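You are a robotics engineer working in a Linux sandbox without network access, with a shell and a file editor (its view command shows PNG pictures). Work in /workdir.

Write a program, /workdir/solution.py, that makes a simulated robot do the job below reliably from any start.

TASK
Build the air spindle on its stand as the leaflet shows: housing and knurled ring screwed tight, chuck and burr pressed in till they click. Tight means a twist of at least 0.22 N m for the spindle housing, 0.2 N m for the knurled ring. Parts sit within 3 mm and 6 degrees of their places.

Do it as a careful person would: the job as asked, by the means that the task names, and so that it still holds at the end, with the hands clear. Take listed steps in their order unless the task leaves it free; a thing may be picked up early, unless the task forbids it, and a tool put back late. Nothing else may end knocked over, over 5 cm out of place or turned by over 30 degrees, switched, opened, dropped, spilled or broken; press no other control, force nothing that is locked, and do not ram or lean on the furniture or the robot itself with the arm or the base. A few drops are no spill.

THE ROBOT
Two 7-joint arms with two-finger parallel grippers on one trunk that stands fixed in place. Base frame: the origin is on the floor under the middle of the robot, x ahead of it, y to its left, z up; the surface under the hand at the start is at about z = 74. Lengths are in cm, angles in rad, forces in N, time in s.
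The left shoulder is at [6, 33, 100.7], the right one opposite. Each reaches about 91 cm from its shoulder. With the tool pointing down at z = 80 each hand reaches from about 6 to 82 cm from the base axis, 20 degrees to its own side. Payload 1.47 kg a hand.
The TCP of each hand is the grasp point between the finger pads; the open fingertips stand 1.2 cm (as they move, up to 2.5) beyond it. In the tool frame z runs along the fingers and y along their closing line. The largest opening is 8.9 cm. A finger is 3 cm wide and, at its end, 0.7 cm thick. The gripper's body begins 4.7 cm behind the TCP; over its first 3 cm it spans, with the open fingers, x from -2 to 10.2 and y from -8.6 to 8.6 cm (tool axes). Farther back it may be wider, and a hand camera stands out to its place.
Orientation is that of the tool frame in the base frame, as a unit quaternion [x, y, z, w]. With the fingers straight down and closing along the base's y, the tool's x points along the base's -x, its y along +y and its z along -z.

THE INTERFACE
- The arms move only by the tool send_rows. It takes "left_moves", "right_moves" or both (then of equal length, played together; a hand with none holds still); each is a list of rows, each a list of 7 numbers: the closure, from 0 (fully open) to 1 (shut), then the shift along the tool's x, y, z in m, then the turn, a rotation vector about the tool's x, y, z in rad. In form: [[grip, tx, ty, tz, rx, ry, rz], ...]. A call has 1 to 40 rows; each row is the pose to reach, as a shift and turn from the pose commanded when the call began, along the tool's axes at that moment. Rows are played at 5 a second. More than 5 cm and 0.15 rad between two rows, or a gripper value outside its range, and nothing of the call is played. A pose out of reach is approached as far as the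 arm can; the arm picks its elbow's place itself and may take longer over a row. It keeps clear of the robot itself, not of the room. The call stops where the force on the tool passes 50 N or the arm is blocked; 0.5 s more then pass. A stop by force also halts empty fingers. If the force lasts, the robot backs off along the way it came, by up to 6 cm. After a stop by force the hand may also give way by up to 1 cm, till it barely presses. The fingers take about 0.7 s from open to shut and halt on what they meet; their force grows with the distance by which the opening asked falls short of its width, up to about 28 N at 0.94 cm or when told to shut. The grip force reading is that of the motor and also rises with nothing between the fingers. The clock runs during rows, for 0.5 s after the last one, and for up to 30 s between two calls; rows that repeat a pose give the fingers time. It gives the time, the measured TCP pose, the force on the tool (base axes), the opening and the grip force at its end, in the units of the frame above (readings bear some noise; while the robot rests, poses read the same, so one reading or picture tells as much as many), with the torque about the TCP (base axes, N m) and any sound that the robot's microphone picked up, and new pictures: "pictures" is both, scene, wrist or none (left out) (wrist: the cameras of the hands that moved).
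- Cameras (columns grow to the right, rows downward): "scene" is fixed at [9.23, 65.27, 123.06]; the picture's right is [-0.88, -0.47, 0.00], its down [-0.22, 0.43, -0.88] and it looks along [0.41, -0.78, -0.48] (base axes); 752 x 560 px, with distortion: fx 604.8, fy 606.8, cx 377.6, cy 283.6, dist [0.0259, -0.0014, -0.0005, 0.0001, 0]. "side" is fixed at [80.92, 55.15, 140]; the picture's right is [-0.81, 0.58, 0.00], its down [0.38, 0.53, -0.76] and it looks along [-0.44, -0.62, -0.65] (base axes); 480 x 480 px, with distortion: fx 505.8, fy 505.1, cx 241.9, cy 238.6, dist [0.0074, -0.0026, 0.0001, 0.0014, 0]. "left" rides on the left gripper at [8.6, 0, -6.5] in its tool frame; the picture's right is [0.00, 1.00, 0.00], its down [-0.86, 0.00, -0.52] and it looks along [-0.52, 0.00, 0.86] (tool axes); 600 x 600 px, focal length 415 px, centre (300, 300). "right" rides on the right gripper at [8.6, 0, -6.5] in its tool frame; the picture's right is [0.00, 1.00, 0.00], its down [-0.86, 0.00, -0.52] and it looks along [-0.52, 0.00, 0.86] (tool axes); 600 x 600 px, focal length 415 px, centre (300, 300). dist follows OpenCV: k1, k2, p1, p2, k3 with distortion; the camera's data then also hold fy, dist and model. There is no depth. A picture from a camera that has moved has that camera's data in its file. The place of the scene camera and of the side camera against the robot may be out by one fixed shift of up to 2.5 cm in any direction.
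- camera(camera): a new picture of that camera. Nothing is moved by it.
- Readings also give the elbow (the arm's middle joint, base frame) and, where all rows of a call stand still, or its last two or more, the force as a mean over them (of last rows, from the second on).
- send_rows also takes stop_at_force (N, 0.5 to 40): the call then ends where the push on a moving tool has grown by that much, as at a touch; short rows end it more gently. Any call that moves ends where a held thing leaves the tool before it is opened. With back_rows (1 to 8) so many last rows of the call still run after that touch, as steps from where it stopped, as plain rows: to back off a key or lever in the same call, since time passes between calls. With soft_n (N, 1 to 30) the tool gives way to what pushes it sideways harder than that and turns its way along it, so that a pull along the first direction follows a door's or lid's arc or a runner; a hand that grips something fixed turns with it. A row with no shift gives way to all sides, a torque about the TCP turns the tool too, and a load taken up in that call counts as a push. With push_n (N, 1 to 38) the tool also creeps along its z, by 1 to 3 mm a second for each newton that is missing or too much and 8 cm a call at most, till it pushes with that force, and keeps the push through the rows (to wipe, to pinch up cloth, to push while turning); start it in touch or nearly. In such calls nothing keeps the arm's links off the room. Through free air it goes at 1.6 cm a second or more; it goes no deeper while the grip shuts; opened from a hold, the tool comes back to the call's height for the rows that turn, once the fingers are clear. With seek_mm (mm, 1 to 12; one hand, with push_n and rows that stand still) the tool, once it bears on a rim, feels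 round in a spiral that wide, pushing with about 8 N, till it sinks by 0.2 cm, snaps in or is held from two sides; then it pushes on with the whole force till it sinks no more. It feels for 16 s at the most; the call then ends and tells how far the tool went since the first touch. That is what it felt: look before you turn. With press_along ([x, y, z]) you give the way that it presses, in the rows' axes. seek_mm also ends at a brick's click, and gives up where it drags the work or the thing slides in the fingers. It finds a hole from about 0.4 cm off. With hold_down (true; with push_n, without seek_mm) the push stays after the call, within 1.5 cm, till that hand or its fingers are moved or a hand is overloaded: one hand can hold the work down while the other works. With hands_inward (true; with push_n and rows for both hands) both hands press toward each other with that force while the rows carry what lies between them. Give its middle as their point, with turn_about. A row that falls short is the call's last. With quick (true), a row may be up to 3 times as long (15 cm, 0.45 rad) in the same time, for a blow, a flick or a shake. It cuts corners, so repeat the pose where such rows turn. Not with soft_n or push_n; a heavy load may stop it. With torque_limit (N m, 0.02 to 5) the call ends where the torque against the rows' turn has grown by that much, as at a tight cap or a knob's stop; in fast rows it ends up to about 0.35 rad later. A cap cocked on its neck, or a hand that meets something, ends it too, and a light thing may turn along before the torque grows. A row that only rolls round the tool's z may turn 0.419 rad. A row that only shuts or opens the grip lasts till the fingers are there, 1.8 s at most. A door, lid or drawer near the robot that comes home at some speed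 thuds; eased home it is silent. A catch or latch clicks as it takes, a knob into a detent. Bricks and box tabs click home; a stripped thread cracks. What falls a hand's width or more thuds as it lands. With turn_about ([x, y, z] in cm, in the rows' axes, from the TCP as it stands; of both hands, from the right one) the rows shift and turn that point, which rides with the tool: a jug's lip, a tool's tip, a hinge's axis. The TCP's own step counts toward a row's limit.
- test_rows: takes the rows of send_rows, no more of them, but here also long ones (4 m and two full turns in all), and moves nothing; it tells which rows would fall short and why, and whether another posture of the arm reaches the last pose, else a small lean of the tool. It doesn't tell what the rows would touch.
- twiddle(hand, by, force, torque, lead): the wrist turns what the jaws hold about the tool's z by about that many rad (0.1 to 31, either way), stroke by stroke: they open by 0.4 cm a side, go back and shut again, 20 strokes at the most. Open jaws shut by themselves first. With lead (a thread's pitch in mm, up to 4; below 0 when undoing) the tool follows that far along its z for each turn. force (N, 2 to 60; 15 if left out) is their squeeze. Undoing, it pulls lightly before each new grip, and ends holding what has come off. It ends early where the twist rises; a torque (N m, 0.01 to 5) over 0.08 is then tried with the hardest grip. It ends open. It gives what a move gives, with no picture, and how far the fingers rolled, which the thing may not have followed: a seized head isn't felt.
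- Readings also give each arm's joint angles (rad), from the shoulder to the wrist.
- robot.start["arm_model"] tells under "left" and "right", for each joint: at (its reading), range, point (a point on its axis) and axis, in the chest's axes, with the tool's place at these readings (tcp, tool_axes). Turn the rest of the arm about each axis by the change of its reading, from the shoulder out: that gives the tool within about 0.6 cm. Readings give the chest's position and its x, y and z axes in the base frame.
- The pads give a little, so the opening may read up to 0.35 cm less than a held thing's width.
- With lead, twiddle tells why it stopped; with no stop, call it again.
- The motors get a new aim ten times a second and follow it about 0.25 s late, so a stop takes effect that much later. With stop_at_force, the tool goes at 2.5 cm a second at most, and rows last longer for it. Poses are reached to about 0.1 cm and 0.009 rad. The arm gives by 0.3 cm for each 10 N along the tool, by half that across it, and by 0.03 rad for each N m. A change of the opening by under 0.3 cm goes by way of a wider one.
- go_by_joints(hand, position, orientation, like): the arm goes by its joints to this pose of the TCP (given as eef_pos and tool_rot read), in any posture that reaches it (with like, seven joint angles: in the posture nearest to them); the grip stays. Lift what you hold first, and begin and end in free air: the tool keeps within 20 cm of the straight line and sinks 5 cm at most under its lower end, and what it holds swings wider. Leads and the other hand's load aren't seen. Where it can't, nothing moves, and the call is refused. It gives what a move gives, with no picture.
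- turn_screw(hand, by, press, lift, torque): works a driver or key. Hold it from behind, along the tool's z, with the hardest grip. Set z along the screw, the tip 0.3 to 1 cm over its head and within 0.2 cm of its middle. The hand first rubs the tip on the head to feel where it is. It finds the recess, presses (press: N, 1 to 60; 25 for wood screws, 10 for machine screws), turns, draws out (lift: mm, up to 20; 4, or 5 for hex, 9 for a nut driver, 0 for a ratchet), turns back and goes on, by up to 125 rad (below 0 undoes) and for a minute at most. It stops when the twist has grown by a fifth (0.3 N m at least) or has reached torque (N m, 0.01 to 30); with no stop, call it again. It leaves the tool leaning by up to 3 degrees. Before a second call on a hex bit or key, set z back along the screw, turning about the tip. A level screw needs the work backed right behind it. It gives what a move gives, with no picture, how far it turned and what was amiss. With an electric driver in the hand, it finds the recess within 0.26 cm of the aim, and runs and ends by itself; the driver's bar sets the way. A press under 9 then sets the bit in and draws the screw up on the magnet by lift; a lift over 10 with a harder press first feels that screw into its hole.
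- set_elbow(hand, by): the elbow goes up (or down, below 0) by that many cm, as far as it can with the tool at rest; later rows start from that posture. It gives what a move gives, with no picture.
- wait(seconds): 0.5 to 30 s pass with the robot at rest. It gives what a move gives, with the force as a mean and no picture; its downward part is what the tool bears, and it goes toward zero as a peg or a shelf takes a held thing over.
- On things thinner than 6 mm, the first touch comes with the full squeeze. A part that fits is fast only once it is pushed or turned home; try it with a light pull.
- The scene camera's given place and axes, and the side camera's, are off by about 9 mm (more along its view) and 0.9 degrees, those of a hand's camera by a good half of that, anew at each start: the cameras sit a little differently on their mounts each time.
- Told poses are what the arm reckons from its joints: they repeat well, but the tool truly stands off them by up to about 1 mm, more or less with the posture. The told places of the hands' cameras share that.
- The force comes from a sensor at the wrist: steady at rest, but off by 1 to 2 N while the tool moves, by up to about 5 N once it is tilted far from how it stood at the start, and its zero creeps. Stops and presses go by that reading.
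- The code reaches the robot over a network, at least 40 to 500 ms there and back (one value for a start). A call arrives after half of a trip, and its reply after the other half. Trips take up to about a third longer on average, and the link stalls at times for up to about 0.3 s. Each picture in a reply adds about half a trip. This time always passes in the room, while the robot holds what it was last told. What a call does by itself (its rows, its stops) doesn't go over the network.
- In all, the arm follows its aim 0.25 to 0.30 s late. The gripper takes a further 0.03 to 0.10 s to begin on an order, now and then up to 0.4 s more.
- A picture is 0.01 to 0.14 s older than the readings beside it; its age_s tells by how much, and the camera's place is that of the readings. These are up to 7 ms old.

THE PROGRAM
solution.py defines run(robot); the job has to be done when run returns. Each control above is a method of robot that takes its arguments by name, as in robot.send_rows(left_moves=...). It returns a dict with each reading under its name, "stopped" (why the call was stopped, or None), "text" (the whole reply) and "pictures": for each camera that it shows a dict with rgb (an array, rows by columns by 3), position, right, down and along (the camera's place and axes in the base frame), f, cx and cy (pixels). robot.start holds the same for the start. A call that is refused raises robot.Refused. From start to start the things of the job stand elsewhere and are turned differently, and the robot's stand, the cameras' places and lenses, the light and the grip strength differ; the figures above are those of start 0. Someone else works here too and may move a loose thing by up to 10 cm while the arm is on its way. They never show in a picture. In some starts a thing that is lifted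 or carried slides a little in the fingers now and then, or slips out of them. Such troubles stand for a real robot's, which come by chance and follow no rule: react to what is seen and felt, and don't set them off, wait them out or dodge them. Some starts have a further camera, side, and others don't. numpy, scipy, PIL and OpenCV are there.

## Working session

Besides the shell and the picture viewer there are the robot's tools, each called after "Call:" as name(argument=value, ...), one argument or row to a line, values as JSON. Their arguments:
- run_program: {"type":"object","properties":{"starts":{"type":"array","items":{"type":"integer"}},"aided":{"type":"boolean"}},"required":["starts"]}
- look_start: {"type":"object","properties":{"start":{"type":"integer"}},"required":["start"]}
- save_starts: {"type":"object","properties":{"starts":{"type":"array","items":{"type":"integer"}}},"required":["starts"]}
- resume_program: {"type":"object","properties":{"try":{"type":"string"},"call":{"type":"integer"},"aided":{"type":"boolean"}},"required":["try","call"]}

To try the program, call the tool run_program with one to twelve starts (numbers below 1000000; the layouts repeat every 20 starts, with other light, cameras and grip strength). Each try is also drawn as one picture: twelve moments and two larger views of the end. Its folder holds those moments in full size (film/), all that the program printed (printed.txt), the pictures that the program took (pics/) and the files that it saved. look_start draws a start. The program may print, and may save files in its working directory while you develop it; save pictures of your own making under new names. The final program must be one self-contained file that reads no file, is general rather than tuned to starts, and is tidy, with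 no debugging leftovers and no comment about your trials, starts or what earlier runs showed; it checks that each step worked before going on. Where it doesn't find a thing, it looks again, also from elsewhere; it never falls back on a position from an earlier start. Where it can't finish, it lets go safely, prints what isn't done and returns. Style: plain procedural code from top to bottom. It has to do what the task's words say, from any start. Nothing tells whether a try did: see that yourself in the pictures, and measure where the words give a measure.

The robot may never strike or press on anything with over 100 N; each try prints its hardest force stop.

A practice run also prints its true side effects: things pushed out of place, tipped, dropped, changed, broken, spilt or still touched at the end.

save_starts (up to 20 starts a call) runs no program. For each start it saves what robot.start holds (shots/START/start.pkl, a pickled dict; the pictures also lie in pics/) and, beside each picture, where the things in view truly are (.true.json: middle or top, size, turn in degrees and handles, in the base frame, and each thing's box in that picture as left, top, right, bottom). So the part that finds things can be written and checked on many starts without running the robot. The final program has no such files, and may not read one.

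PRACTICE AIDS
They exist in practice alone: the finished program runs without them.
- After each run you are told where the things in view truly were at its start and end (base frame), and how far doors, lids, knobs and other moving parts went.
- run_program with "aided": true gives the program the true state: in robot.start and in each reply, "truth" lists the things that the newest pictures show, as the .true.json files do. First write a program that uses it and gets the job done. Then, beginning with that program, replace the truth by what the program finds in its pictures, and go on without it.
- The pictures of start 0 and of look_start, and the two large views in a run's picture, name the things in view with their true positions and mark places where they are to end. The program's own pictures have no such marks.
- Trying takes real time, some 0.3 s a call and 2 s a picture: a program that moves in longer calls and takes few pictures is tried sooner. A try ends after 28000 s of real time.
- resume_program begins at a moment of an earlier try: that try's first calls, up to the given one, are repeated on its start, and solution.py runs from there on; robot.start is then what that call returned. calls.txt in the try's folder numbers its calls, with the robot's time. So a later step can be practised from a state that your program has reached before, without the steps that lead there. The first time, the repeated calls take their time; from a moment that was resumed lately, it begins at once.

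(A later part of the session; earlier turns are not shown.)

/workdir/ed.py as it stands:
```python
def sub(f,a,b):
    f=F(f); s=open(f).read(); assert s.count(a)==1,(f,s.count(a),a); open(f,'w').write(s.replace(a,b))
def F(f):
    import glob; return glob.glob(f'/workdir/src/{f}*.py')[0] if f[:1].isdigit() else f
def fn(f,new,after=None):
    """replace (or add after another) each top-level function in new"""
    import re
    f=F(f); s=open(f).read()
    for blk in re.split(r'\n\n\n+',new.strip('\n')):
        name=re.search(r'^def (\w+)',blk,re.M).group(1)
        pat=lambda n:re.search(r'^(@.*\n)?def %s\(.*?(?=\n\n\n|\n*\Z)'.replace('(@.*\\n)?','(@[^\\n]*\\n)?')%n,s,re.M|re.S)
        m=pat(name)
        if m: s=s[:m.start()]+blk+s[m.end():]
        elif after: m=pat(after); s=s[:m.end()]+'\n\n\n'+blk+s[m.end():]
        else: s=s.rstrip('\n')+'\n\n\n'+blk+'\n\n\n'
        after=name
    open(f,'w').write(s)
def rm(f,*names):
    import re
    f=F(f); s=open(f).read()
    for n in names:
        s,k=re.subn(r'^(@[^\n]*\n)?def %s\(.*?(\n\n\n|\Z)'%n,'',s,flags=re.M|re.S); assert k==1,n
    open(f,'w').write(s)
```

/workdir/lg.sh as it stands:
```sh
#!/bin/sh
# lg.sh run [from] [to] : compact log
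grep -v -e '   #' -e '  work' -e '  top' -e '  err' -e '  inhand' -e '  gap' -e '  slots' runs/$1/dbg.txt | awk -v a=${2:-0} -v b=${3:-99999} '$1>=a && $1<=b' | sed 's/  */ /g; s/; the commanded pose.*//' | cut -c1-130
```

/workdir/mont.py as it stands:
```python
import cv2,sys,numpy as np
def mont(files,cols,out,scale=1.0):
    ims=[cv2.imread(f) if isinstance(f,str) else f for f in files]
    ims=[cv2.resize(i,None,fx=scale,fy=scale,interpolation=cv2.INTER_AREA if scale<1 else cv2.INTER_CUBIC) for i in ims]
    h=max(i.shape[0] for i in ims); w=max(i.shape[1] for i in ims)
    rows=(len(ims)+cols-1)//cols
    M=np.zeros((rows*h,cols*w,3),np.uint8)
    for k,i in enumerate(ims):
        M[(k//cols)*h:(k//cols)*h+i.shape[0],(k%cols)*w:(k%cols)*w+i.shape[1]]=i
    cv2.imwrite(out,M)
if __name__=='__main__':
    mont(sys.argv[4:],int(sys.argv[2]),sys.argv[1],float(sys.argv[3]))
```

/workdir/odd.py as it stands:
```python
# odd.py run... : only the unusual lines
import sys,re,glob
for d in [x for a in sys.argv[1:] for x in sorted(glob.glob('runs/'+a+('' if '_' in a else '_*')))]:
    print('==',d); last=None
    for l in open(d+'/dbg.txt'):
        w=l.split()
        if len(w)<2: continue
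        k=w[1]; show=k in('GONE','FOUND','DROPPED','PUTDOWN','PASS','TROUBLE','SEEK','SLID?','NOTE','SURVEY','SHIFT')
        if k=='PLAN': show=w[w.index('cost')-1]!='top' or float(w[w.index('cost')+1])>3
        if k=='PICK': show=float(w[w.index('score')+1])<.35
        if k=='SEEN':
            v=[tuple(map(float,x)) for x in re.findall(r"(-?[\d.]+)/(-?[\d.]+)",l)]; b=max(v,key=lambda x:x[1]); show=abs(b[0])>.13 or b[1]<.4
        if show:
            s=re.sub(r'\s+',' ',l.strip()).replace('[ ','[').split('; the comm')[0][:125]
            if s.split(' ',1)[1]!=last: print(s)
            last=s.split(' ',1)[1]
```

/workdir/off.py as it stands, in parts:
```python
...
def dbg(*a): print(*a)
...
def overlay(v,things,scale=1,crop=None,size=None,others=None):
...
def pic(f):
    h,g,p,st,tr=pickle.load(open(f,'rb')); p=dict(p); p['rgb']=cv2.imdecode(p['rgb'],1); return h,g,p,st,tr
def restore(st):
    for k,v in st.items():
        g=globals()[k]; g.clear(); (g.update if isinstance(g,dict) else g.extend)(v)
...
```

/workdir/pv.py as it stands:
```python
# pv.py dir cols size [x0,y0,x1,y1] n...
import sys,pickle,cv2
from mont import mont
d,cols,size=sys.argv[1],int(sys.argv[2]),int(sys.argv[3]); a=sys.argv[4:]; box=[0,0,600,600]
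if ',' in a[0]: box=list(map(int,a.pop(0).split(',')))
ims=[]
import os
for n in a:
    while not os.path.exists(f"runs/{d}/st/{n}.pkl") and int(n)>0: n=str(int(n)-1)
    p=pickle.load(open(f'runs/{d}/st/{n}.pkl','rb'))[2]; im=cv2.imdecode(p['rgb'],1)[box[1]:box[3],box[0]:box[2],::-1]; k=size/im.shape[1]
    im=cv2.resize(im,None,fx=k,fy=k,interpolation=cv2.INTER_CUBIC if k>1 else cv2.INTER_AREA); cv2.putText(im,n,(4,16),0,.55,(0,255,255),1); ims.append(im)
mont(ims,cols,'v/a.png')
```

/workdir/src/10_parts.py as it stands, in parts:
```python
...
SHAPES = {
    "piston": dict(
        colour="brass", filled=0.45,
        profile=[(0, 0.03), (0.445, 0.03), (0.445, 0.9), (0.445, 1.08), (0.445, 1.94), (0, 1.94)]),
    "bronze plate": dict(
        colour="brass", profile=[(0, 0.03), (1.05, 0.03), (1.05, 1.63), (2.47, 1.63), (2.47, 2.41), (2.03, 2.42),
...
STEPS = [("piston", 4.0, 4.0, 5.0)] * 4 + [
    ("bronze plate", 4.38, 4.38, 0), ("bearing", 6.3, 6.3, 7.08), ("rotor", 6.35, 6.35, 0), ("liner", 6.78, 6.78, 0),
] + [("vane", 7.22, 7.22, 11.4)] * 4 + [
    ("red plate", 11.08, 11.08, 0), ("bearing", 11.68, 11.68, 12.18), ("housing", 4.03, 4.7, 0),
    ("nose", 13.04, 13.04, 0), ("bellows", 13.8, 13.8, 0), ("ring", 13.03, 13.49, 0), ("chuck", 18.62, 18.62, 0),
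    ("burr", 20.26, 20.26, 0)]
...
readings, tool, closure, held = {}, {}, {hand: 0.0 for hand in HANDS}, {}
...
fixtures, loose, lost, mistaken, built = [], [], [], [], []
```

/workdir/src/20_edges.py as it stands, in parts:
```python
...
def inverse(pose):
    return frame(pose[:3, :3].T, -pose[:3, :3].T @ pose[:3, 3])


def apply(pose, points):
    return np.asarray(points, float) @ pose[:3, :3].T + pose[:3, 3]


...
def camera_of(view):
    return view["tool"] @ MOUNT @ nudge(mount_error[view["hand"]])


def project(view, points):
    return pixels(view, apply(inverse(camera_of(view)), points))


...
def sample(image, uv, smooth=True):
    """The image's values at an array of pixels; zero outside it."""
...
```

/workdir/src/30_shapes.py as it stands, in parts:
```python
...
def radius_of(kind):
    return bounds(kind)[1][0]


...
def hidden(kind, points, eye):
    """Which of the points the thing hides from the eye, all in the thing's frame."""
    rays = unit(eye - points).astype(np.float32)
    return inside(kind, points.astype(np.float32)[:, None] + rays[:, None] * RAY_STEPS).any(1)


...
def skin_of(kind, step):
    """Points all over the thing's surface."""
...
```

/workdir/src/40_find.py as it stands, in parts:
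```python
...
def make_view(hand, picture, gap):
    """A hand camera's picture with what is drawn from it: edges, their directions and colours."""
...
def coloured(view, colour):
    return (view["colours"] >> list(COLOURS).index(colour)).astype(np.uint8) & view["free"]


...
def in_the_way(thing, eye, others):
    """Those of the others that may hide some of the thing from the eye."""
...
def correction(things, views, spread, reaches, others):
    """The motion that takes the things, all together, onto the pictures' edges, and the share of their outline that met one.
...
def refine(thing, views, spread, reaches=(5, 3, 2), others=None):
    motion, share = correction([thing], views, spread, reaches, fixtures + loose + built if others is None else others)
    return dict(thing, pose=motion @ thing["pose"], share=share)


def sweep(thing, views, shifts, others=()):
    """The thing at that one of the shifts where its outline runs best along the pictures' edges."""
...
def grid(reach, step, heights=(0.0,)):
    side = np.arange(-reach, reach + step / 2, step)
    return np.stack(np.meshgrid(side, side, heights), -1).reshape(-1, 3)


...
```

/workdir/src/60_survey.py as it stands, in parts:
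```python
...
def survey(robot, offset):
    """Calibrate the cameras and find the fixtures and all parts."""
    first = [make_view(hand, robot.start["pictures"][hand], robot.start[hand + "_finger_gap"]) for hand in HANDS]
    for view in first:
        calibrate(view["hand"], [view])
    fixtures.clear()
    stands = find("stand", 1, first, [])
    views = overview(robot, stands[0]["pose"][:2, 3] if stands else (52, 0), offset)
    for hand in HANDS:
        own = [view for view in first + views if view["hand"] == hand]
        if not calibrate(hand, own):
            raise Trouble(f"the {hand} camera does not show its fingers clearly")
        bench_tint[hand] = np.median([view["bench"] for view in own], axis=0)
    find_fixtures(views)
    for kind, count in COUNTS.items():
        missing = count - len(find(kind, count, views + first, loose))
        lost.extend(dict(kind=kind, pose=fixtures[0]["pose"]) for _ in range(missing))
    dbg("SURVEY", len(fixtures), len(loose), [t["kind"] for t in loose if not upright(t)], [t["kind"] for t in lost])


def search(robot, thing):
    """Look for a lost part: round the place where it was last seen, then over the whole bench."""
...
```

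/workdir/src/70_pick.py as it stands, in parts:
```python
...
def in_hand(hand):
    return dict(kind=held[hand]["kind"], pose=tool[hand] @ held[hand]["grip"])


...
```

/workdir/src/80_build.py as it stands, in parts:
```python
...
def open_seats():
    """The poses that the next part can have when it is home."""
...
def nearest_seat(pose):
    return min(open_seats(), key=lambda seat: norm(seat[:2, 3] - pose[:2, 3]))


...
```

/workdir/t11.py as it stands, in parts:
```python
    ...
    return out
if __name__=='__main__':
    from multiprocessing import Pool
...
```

View /workdir/v/b.png

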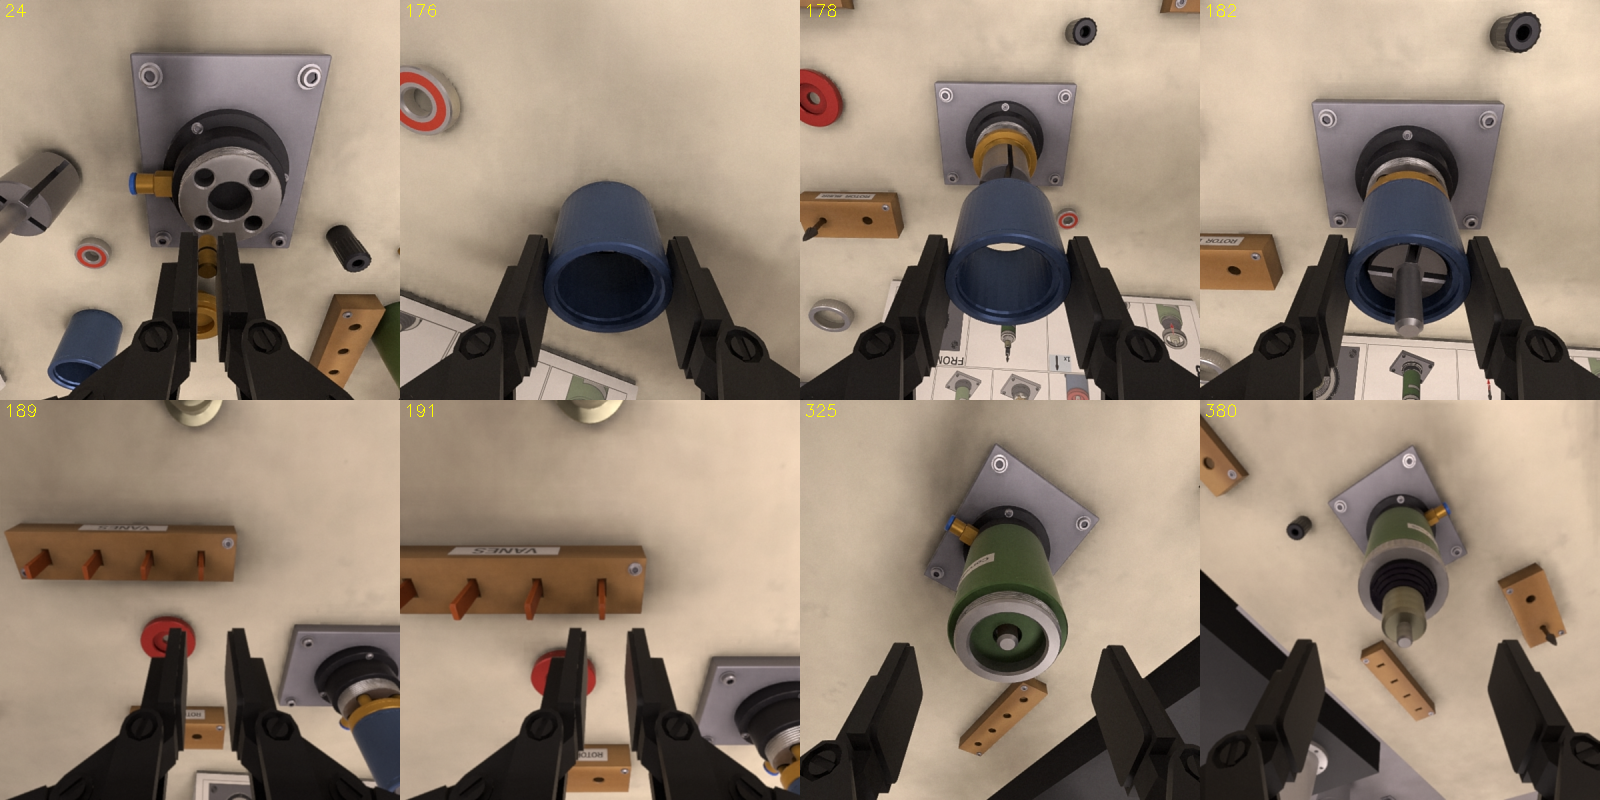

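View /workdir/v/a.png

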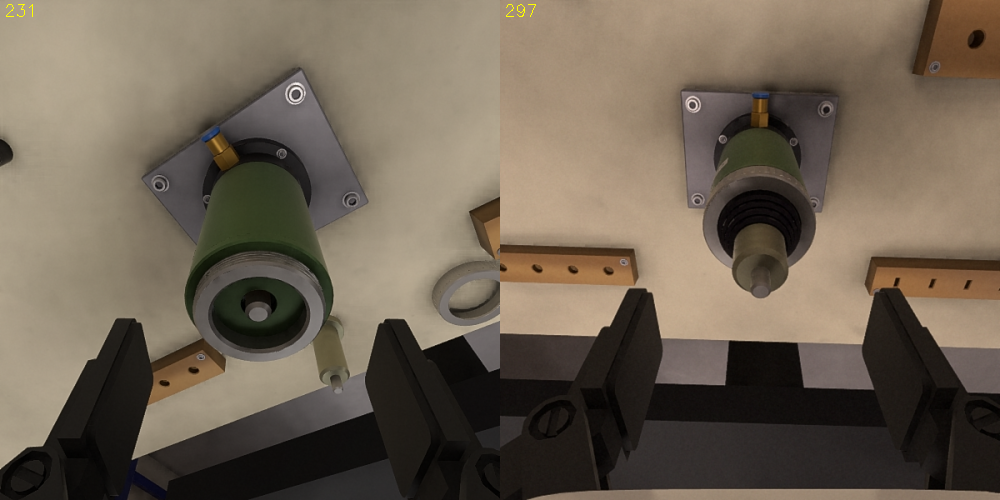

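```bash
cd /workdir && cat > ov.py <<'E'
# ov.py cols size run:n[:x0,y0,x1,y1] ... -> v/a.png, the known things drawn over the picture
from off import *
def load(run,n):
    n=int(n)
    while not os.path.exists(f'runs/{run}/st/{n}.pkl'): n-=1
    h,g,p,st,tr=pic(f'runs/{run}/st/{n}.pkl'); restore(st); v=make_view(h,p,g); tool[h]=v['tool']; readings[h+'_finger_gap']=g; v['truth']=tr; return v
if __name__=='__main__':
    ims=[]; size=int(sys.argv[2])
    for a in sys.argv[3:]:
        run,n,*b=a.split(':'); v=load(run,n); x0,y0,x1,y1=map(int,b[0].split(',')) if b else (0,0,600,600)
        th=[in_hand(v['hand'])] if v['hand'] in held else [dict(kind=STEPS[len(built)][0],pose=open_seats()[0])]
        k=size/(x1-x0); im=overlay(v,th+[t for t in fixtures+loose+built if t['kind']!='leaflet'],k)[int(y0*k):,int(x0*k):][:size,:size].copy(); cv2.putText(im,a,(4,16),0,.5,(0,255,255),1); ims.append(im)
    mont(ims,int(sys.argv[1]),'v/a.png')
E
rm v/a.png; python3 ov.py 3 600 012_start4:24 012_start4:191 012_start4:176 012_start2:231 012_start2:297 012_start4:380
```

```text
(no output)
```

View /workdir/v/a.png

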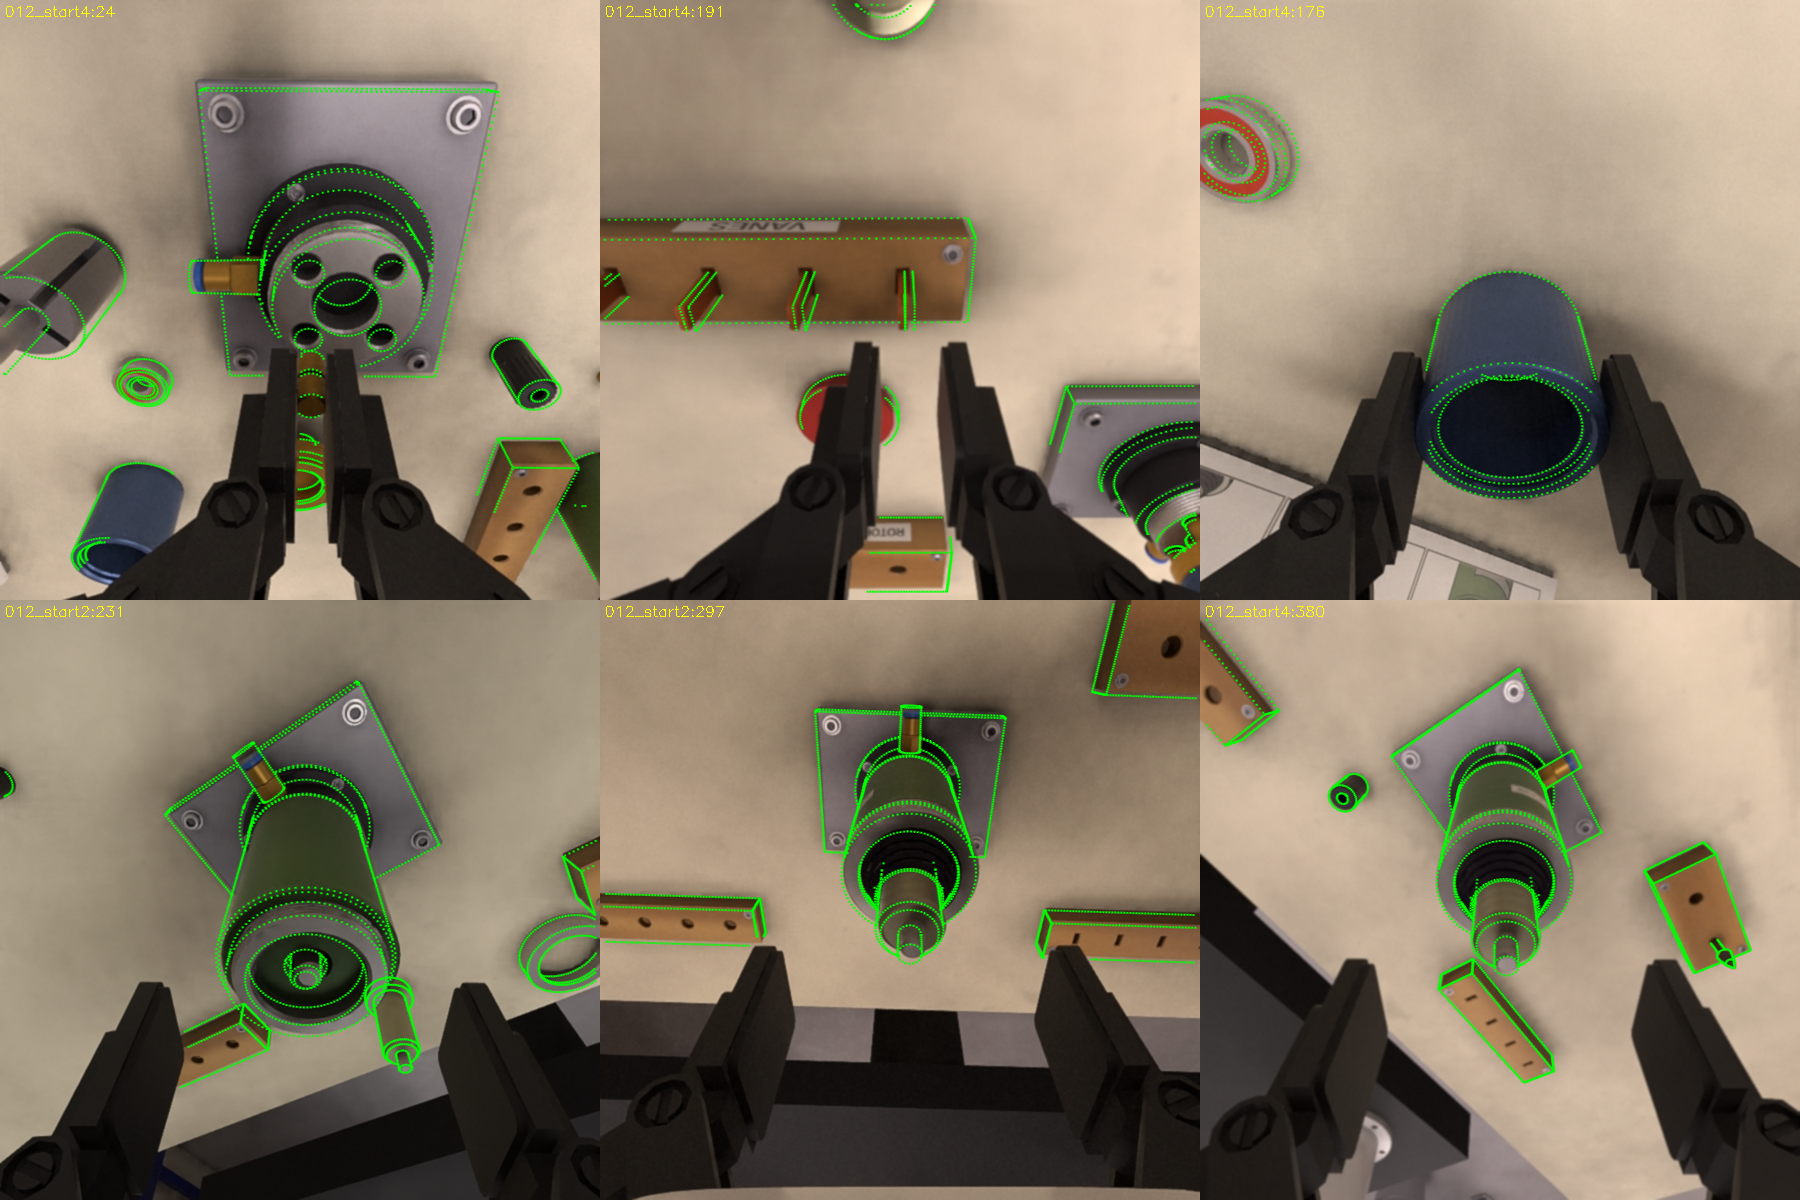

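```bash
cd /workdir
python3 - <<'E'
from ed import *
fn('40','''
def presence(thing, view, others):
    """From 0 to 1: how much of what the others leave in sight of the thing has its colour."""
    eye = camera_of(view)[:3, 3]
    points = apply(thing["pose"], skin_of(thing["kind"], min(0.4, radius_of(thing["kind"]) / 6)))
    for other in [thing] + in_the_way(thing, eye, others):
        back = inverse(other["pose"])
        points = points[~hidden(other["kind"], apply(back, points), apply(back, eye))]
    uv = project(view, points)
    filled = sample(coloured(view, SHAPES[thing["kind"]]["colour"]), uv, False).sum()
    return min(1.0, filled / max(sample(view["free"], uv, False).sum(), 5) / SHAPES[thing["kind"]].get("filled", 0.6))
''',after='colour_match')
fn('80','''
def locate_work(view, newcomers):
    """Bring the stand and what is built on it into line with the picture; the newcomers may hide some of it."""
    showing = [thing for thing in built if thing["kind"] != "vane"][-4:]
    others = fixtures + loose + built + newcomers
    motion, share = correction(fixtures[:2] + showing, [view], (0.5, 0.5, 0, 0, 0, 0), (8, 5, 3, 2), others)
    dbg("  work", motion[:2, 3], "%.2f" % share)
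    if len(built) > 6:
        upper = [dict(thing, pose=motion @ thing["pose"]) for thing in showing[-3:]]
        finer, _ = correction(upper, [view], (0.05, 0.05, 0, 0, 0, 0), (3, 2, 2), upper + newcomers)
        dbg("  top", finer[:2, 3], "%.2f" % _)
        motion = finer @ motion
    for thing in fixtures[:3] + built:
        thing["pose"] = motion @ thing["pose"]


def seen_in_seat(view, near):
    """The next part as the picture shows it in or over the seat near a pose, with how far it stands proud."""
    kind = STEPS[len(built)][0]
    locate_work(view, [dict(kind=kind, pose=nearest_seat(near))])
    home = dict(kind=kind, pose=nearest_seat(near))
    raised = sweep(home, [view], grid(0.05, 0.05, np.arange(0.3, 3.0, 0.05)), fixtures + built)
    tries = [refine(start, [view], (0.06, 0.06, spread, 0, 0, 0), (4, 3, 2)) for start, spread in ((home, 0.02), (raised, 0.1))]
    for thing in tries:
        thing["colour"] = presence(thing, view, fixtures + built)
        thing.update(score=thing["share"] * (0.3 + 0.7 * thing["colour"]), proud=thing["pose"][2, 3] - home["pose"][2, 3])
    dbg("SEEN", kind, ["%.2f/%.2f c%.1f" % (t["proud"], t["share"], t["colour"]) for t in tries])
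    return tries
''')
E
cat > t21.py <<'E'
from ov import *
import off,re
off.dbg=lambda *a:None
from collections import defaultdict
R=defaultdict(lambda:[[],[]])
for run in [d[5:] for a in sys.argv[1:] for d in sorted(glob.glob('runs/'+a+'*'))]:
    for l in open(f'runs/{run}/dbg.txt'):
        if m:=re.search(r'#(\d+) pic',l): n=m.group(1)
        if 'TOUCH ' in l and '#' not in l: pass
        if ' SEEN ' in l:
            v=load(run,n); k=STEPS[len(built)][0]
            try: nx=pickle.load(open(f'runs/{run}/st/state_{n}.pkl','rb'))['built']
            except FileNotFoundError: nx=[]
            near=nx[-1]['pose'] if len(nx)>len(built) else open_seats()[0]
            t=seen_in_seat(v,near); R[k][0].append('%.2f/%.1f>%.2f@%.1f'%(t[0]['share'],t[0]['colour'],t[1]['share'],t[1]['proud']))
            built.append(dict(kind=k,pose=nearest_seat(near)))
            if len(built)<20:
                t=seen_in_seat(v,open_seats()[0]); R[t[0]['kind']][1].append('%.2f/%.1f>%.2f'%(t[0]['share'],t[0]['colour'],t[1]['share']))
for k,(a,b) in R.items(): print(k,'\n  +',*a[:12],'\n  -',*b[:12])
E
python3 t21.py 012
```

```text
piston 
  + 0.81/1.0>0.64@0.3 0.82/1.0>0.58@0.3 0.89/1.0>0.62@0.3 0.87/1.0>0.63@0.3 0.87/1.0>0.64@0.3 0.82/1.0>0.62@0.2 0.90/1.0>0.64@0.2 0.88/1.0>0.58@0.3 0.91/1.0>0.62@0.3 0.91/1.0>0.63@0.3 0.87/1.0>0.68@0.3 0.90/1.0>0.63@0.3 
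  - 0.40/0.0>0.26 0.38/0.0>0.16 0.38/0.0>0.31 0.37/0.0>0.15 0.37/0.0>0.23 0.43/0.0>0.29 0.51/0.0>0.18 0.36/0.0>0.27 0.43/0.0>0.22 0.35/0.0>0.21 0.33/0.0>0.19
bronze plate 
  + 0.77/1.0>0.37@0.2 0.68/1.0>0.67@0.1 
  - 0.13/0.4>0.05 0.13/0.3>0.11 0.13/0.4>0.07
bearing 
  + 0.91/1.0>0.37@0.3 0.77/1.0>0.49@0.2 0.82/1.0>0.44@0.3 0.77/0.8>0.72@0.1 
  - 0.17/0.0>0.20 0.29/0.7>0.24 0.16/0.0>0.13 0.26/0.7>0.28
rotor 
  + 0.80/0.5>0.51@0.3 0.72/0.6>0.70@0.2 
  - 0.11/0.3>0.14 0.17/0.4>0.27
liner 
  + 0.68/0.9>0.48@0.3 0.74/1.0>0.74@0.1 
  - 0.19/0.0>0.15 0.16/0.0>0.06
vane 
  + 0.59/1.0>0.36@0.3 0.37/1.0>0.54@0.3 0.52/1.0>0.56@0.3 0.46/0.9>0.38@0.3 0.67/0.9>0.40@0.3 0.78/1.0>0.40@0.3 0.85/0.9>0.74@0.3 0.77/1.0>0.65@0.3 
  - 0.17/0.0>0.08 0.42/0.0>0.36 0.30/0.0>0.44 0.50/0.0>0.52 0.46/0.0>0.46 0.29/0.0>0.72 0.39/0.0>0.46 0.33/0.0>0.21
red plate 
  + 0.83/0.6>0.64@0.1 0.81/0.9>0.65@0.1 
  - 0.28/0.0>0.26 0.24/0.0>0.29
housing 
  + 0.75/0.8>0.42@0.2 0.70/0.7>0.71@0.1 
  - 0.20/0.0>0.18 0.15/0.0>0.15
nose 
  + 0.75/1.0>0.72@0.1 0.70/1.0>0.62@0.2 
  - 0.14/0.0>0.14 0.16/0.0>0.17
bellows 
  + 0.53/1.0>0.42@0.3 0.54/1.0>0.40@0.3 
  - 0.34/0.5>0.37 0.24/0.3>0.24
ring 
  + 0.70/0.6>0.76@0.2 0.52/0.8>0.71@0.2 
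  - 0.31/0.1>0.31 0.39/0.1>0.35
chuck 
  + 0.73/1.0>0.45@0.2 
  - 0.04/0.2>0.06 0.09/0.1>0.15
burr 
  + 0.72/1.0>0.54@0.2 
  - 0.18/0.5>0.09
```

```bash
cd /workdir && grep -B12 'PASS piston' runs/012_start4/dbg.txt | grep pic; grep -B4 '206.4 PICK' runs/012_start4/dbg.txt | grep pic; ls v runs/002_start0 runs/003_start0 runs/003_start0/pics runs/004_start0/pics| head -90 | tr '\n' ' '
```

```text
 210.8    #104 pic
 221.3    #107 pic
 223.2    #109 pic
 204.9    #99 pic
 206.4    #101 pic
runs/002_start0: calls.txt film film.png pics printed.txt solution.py  runs/003_start0: calls.txt film film.png pics printed.txt solution.py  runs/003_start0/pics: 000_left.json 000_left.png 000_right.json 000_right.png 000_scene.json 000_scene.png 000_side.json 000_side.png 003_left.json 003_left.png 005_left.json 005_left.png 008_left.json 008_left.png 010_left.json 010_left.png 012_left.json 012_left.png 014_left.json 014_left.png 068_right.json 068_right.png 070_right.json 070_right.png 072_right.json 072_right.png 075_right.json 075_right.png 080_right.json 080_right.png 082_right.json 082_right.png 085_right.json 085_right.png 087_right.json 087_right.png 090_right.json 090_right.png 092_right.json 092_right.png 094_right.json 094_right.png 097_right.json 097_right.png 099_right.json 099_right.png 101_right.json 101_right.png  runs/004_start0/pics: 000_left.json 000_left.png 000_right.json 000_right.png 000_scene.json 000_scene.png 000_side.json 000_side.png 002_right.json 002_right.png 003_right.json 003_right.png 004_right.json 004_right.png 006_right.json 006_right.png 007_right.json 007_right.png 008_right.json 008_right.png 009_right.json 009_right.png 010_right.json 
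```

```bash
cd /workdir && rm -f v/a.png v/b.png; python3 pv.py 012_start4 4 400 200,250,400,450 101 104 107 109 && cp v/a.png v/b.png; python3 - <<'E'
import cv2
from mont import mont
mont([cv2.imread(f'runs/003_start0/pics/{n}_left.png') for n in ('003','005','008','010','012','014')],3,'v/a.png')
E
```

```text
(no output)
```

View /workdir/v/b.png

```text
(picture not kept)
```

View /workdir/v/a.png

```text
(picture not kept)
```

```bash
cd /workdir; rm -f v/a.png; python3 - <<'E'
import cv2,glob
from mont import mont
fs=sorted(glob.glob('runs/004_start0/pics/0*_*.png'))[4:16]
ims=[]
for f in fs:
    im=cv2.resize(cv2.imread(f),(200,200),interpolation=cv2.INTER_AREA); cv2.putText(im,f[-13:-4],(2,14),0,.5,(0,0,255),1); ims.append(im)
mont(ims,6,'v/a.png')
E
```

```text
(no output)
```

View /workdir/v/a.png

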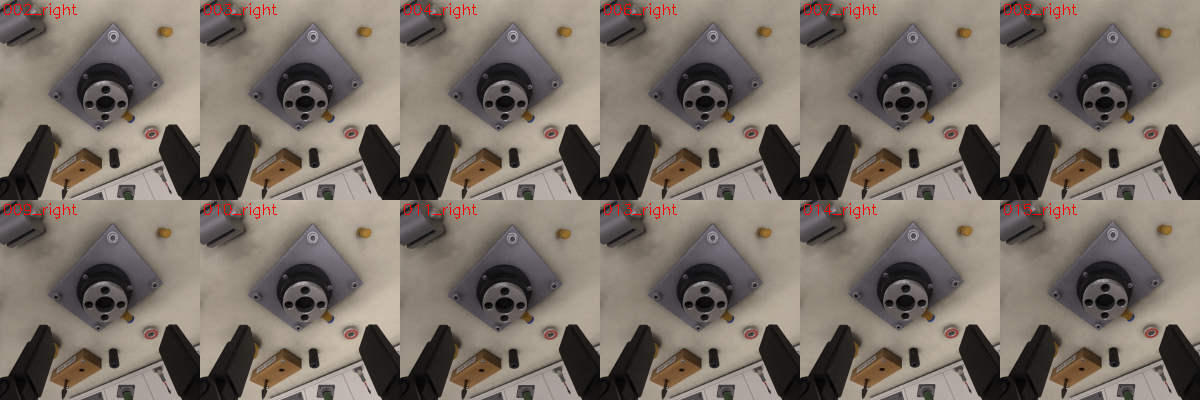

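```bash
cd /workdir && rm -f v/a.png; python3 - <<'E'
import cv2,glob,json
from mont import mont
ims=[]
for f in sorted(glob.glob('runs/00[2-5]_start0/pics/0*_[lr]*.json')):
    j=json.load(open(f))
    if j['along'][0]>0.6 and j['along'][2]>-0.75: print(f,j['position'],j['along']); ims.append(cv2.imread(f[:-4]+'png'))
mont(ims[:3],3,'v/a.png')
E
```

```text
runs/002_start0/pics/003_right.json [47.08, -25.78, 91.92] [0.715, -0.0878, -0.6936]
runs/002_start0/pics/006_right.json [53.08, -25.71, 99.97] [0.7147, -0.0872, -0.694]
runs/002_start0/pics/008_right.json [48.68, -12.71, 91.79] [0.7204, -0.0918, -0.6875]
runs/002_start0/pics/010_right.json [54.58, -12.85, 99.98] [0.715, -0.0791, -0.6947]
runs/002_start0/pics/013_right.json [50.23, 0.34, 92.07] [0.7118, -0.0867, -0.697]
runs/002_start0/pics/015_right.json [56.26, 0.25, 99.94] [0.7156, -0.0899, -0.6926]
runs/002_start0/pics/016_right.json [56.25, 0.25, 99.91] [0.7162, -0.0905, -0.692]
runs/003_start0/pics/094_right.json [33.19, -4.97, 89.14] [0.7197, -0.0035, -0.6943]
runs/005_start0/pics/015_left.json [17.37, 21.66, 87.77] [0.7199, 0.415, -0.5564]
runs/005_start0/pics/023_left.json [24.19, -4.33, 84.01] [0.7189, 0.4166, -0.5564]
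runs/005_start0/pics/032_left.json [16.31, -0.49, 84.29] [0.7223, 0.4153, -0.553]
runs/005_start0/pics/040_left.json [34.27, -2.88, 85.2] [0.7214, 0.4127, -0.556]
runs/005_start0/pics/049_left.json [40.5, 15.12, 93.69] [0.7178, 0.4168, -0.5576]
runs/005_start0/pics/069_right.json [27.83, -35.03, 85.56] [0.7209, -0.4116, -0.5575]
runs/005_start0/pics/077_right.json [36.86, -28.35, 89.82] [0.7221, -0.4123, -0.5554]
runs/005_start0/pics/085_right.json [22.28, -1.4, 87.33] [0.7193, -0.4151, -0.5571]
runs/005_start0/pics/092_right.json [35.19, -14.78, 85.83] [0.7183, -0.417, -0.5569]
```

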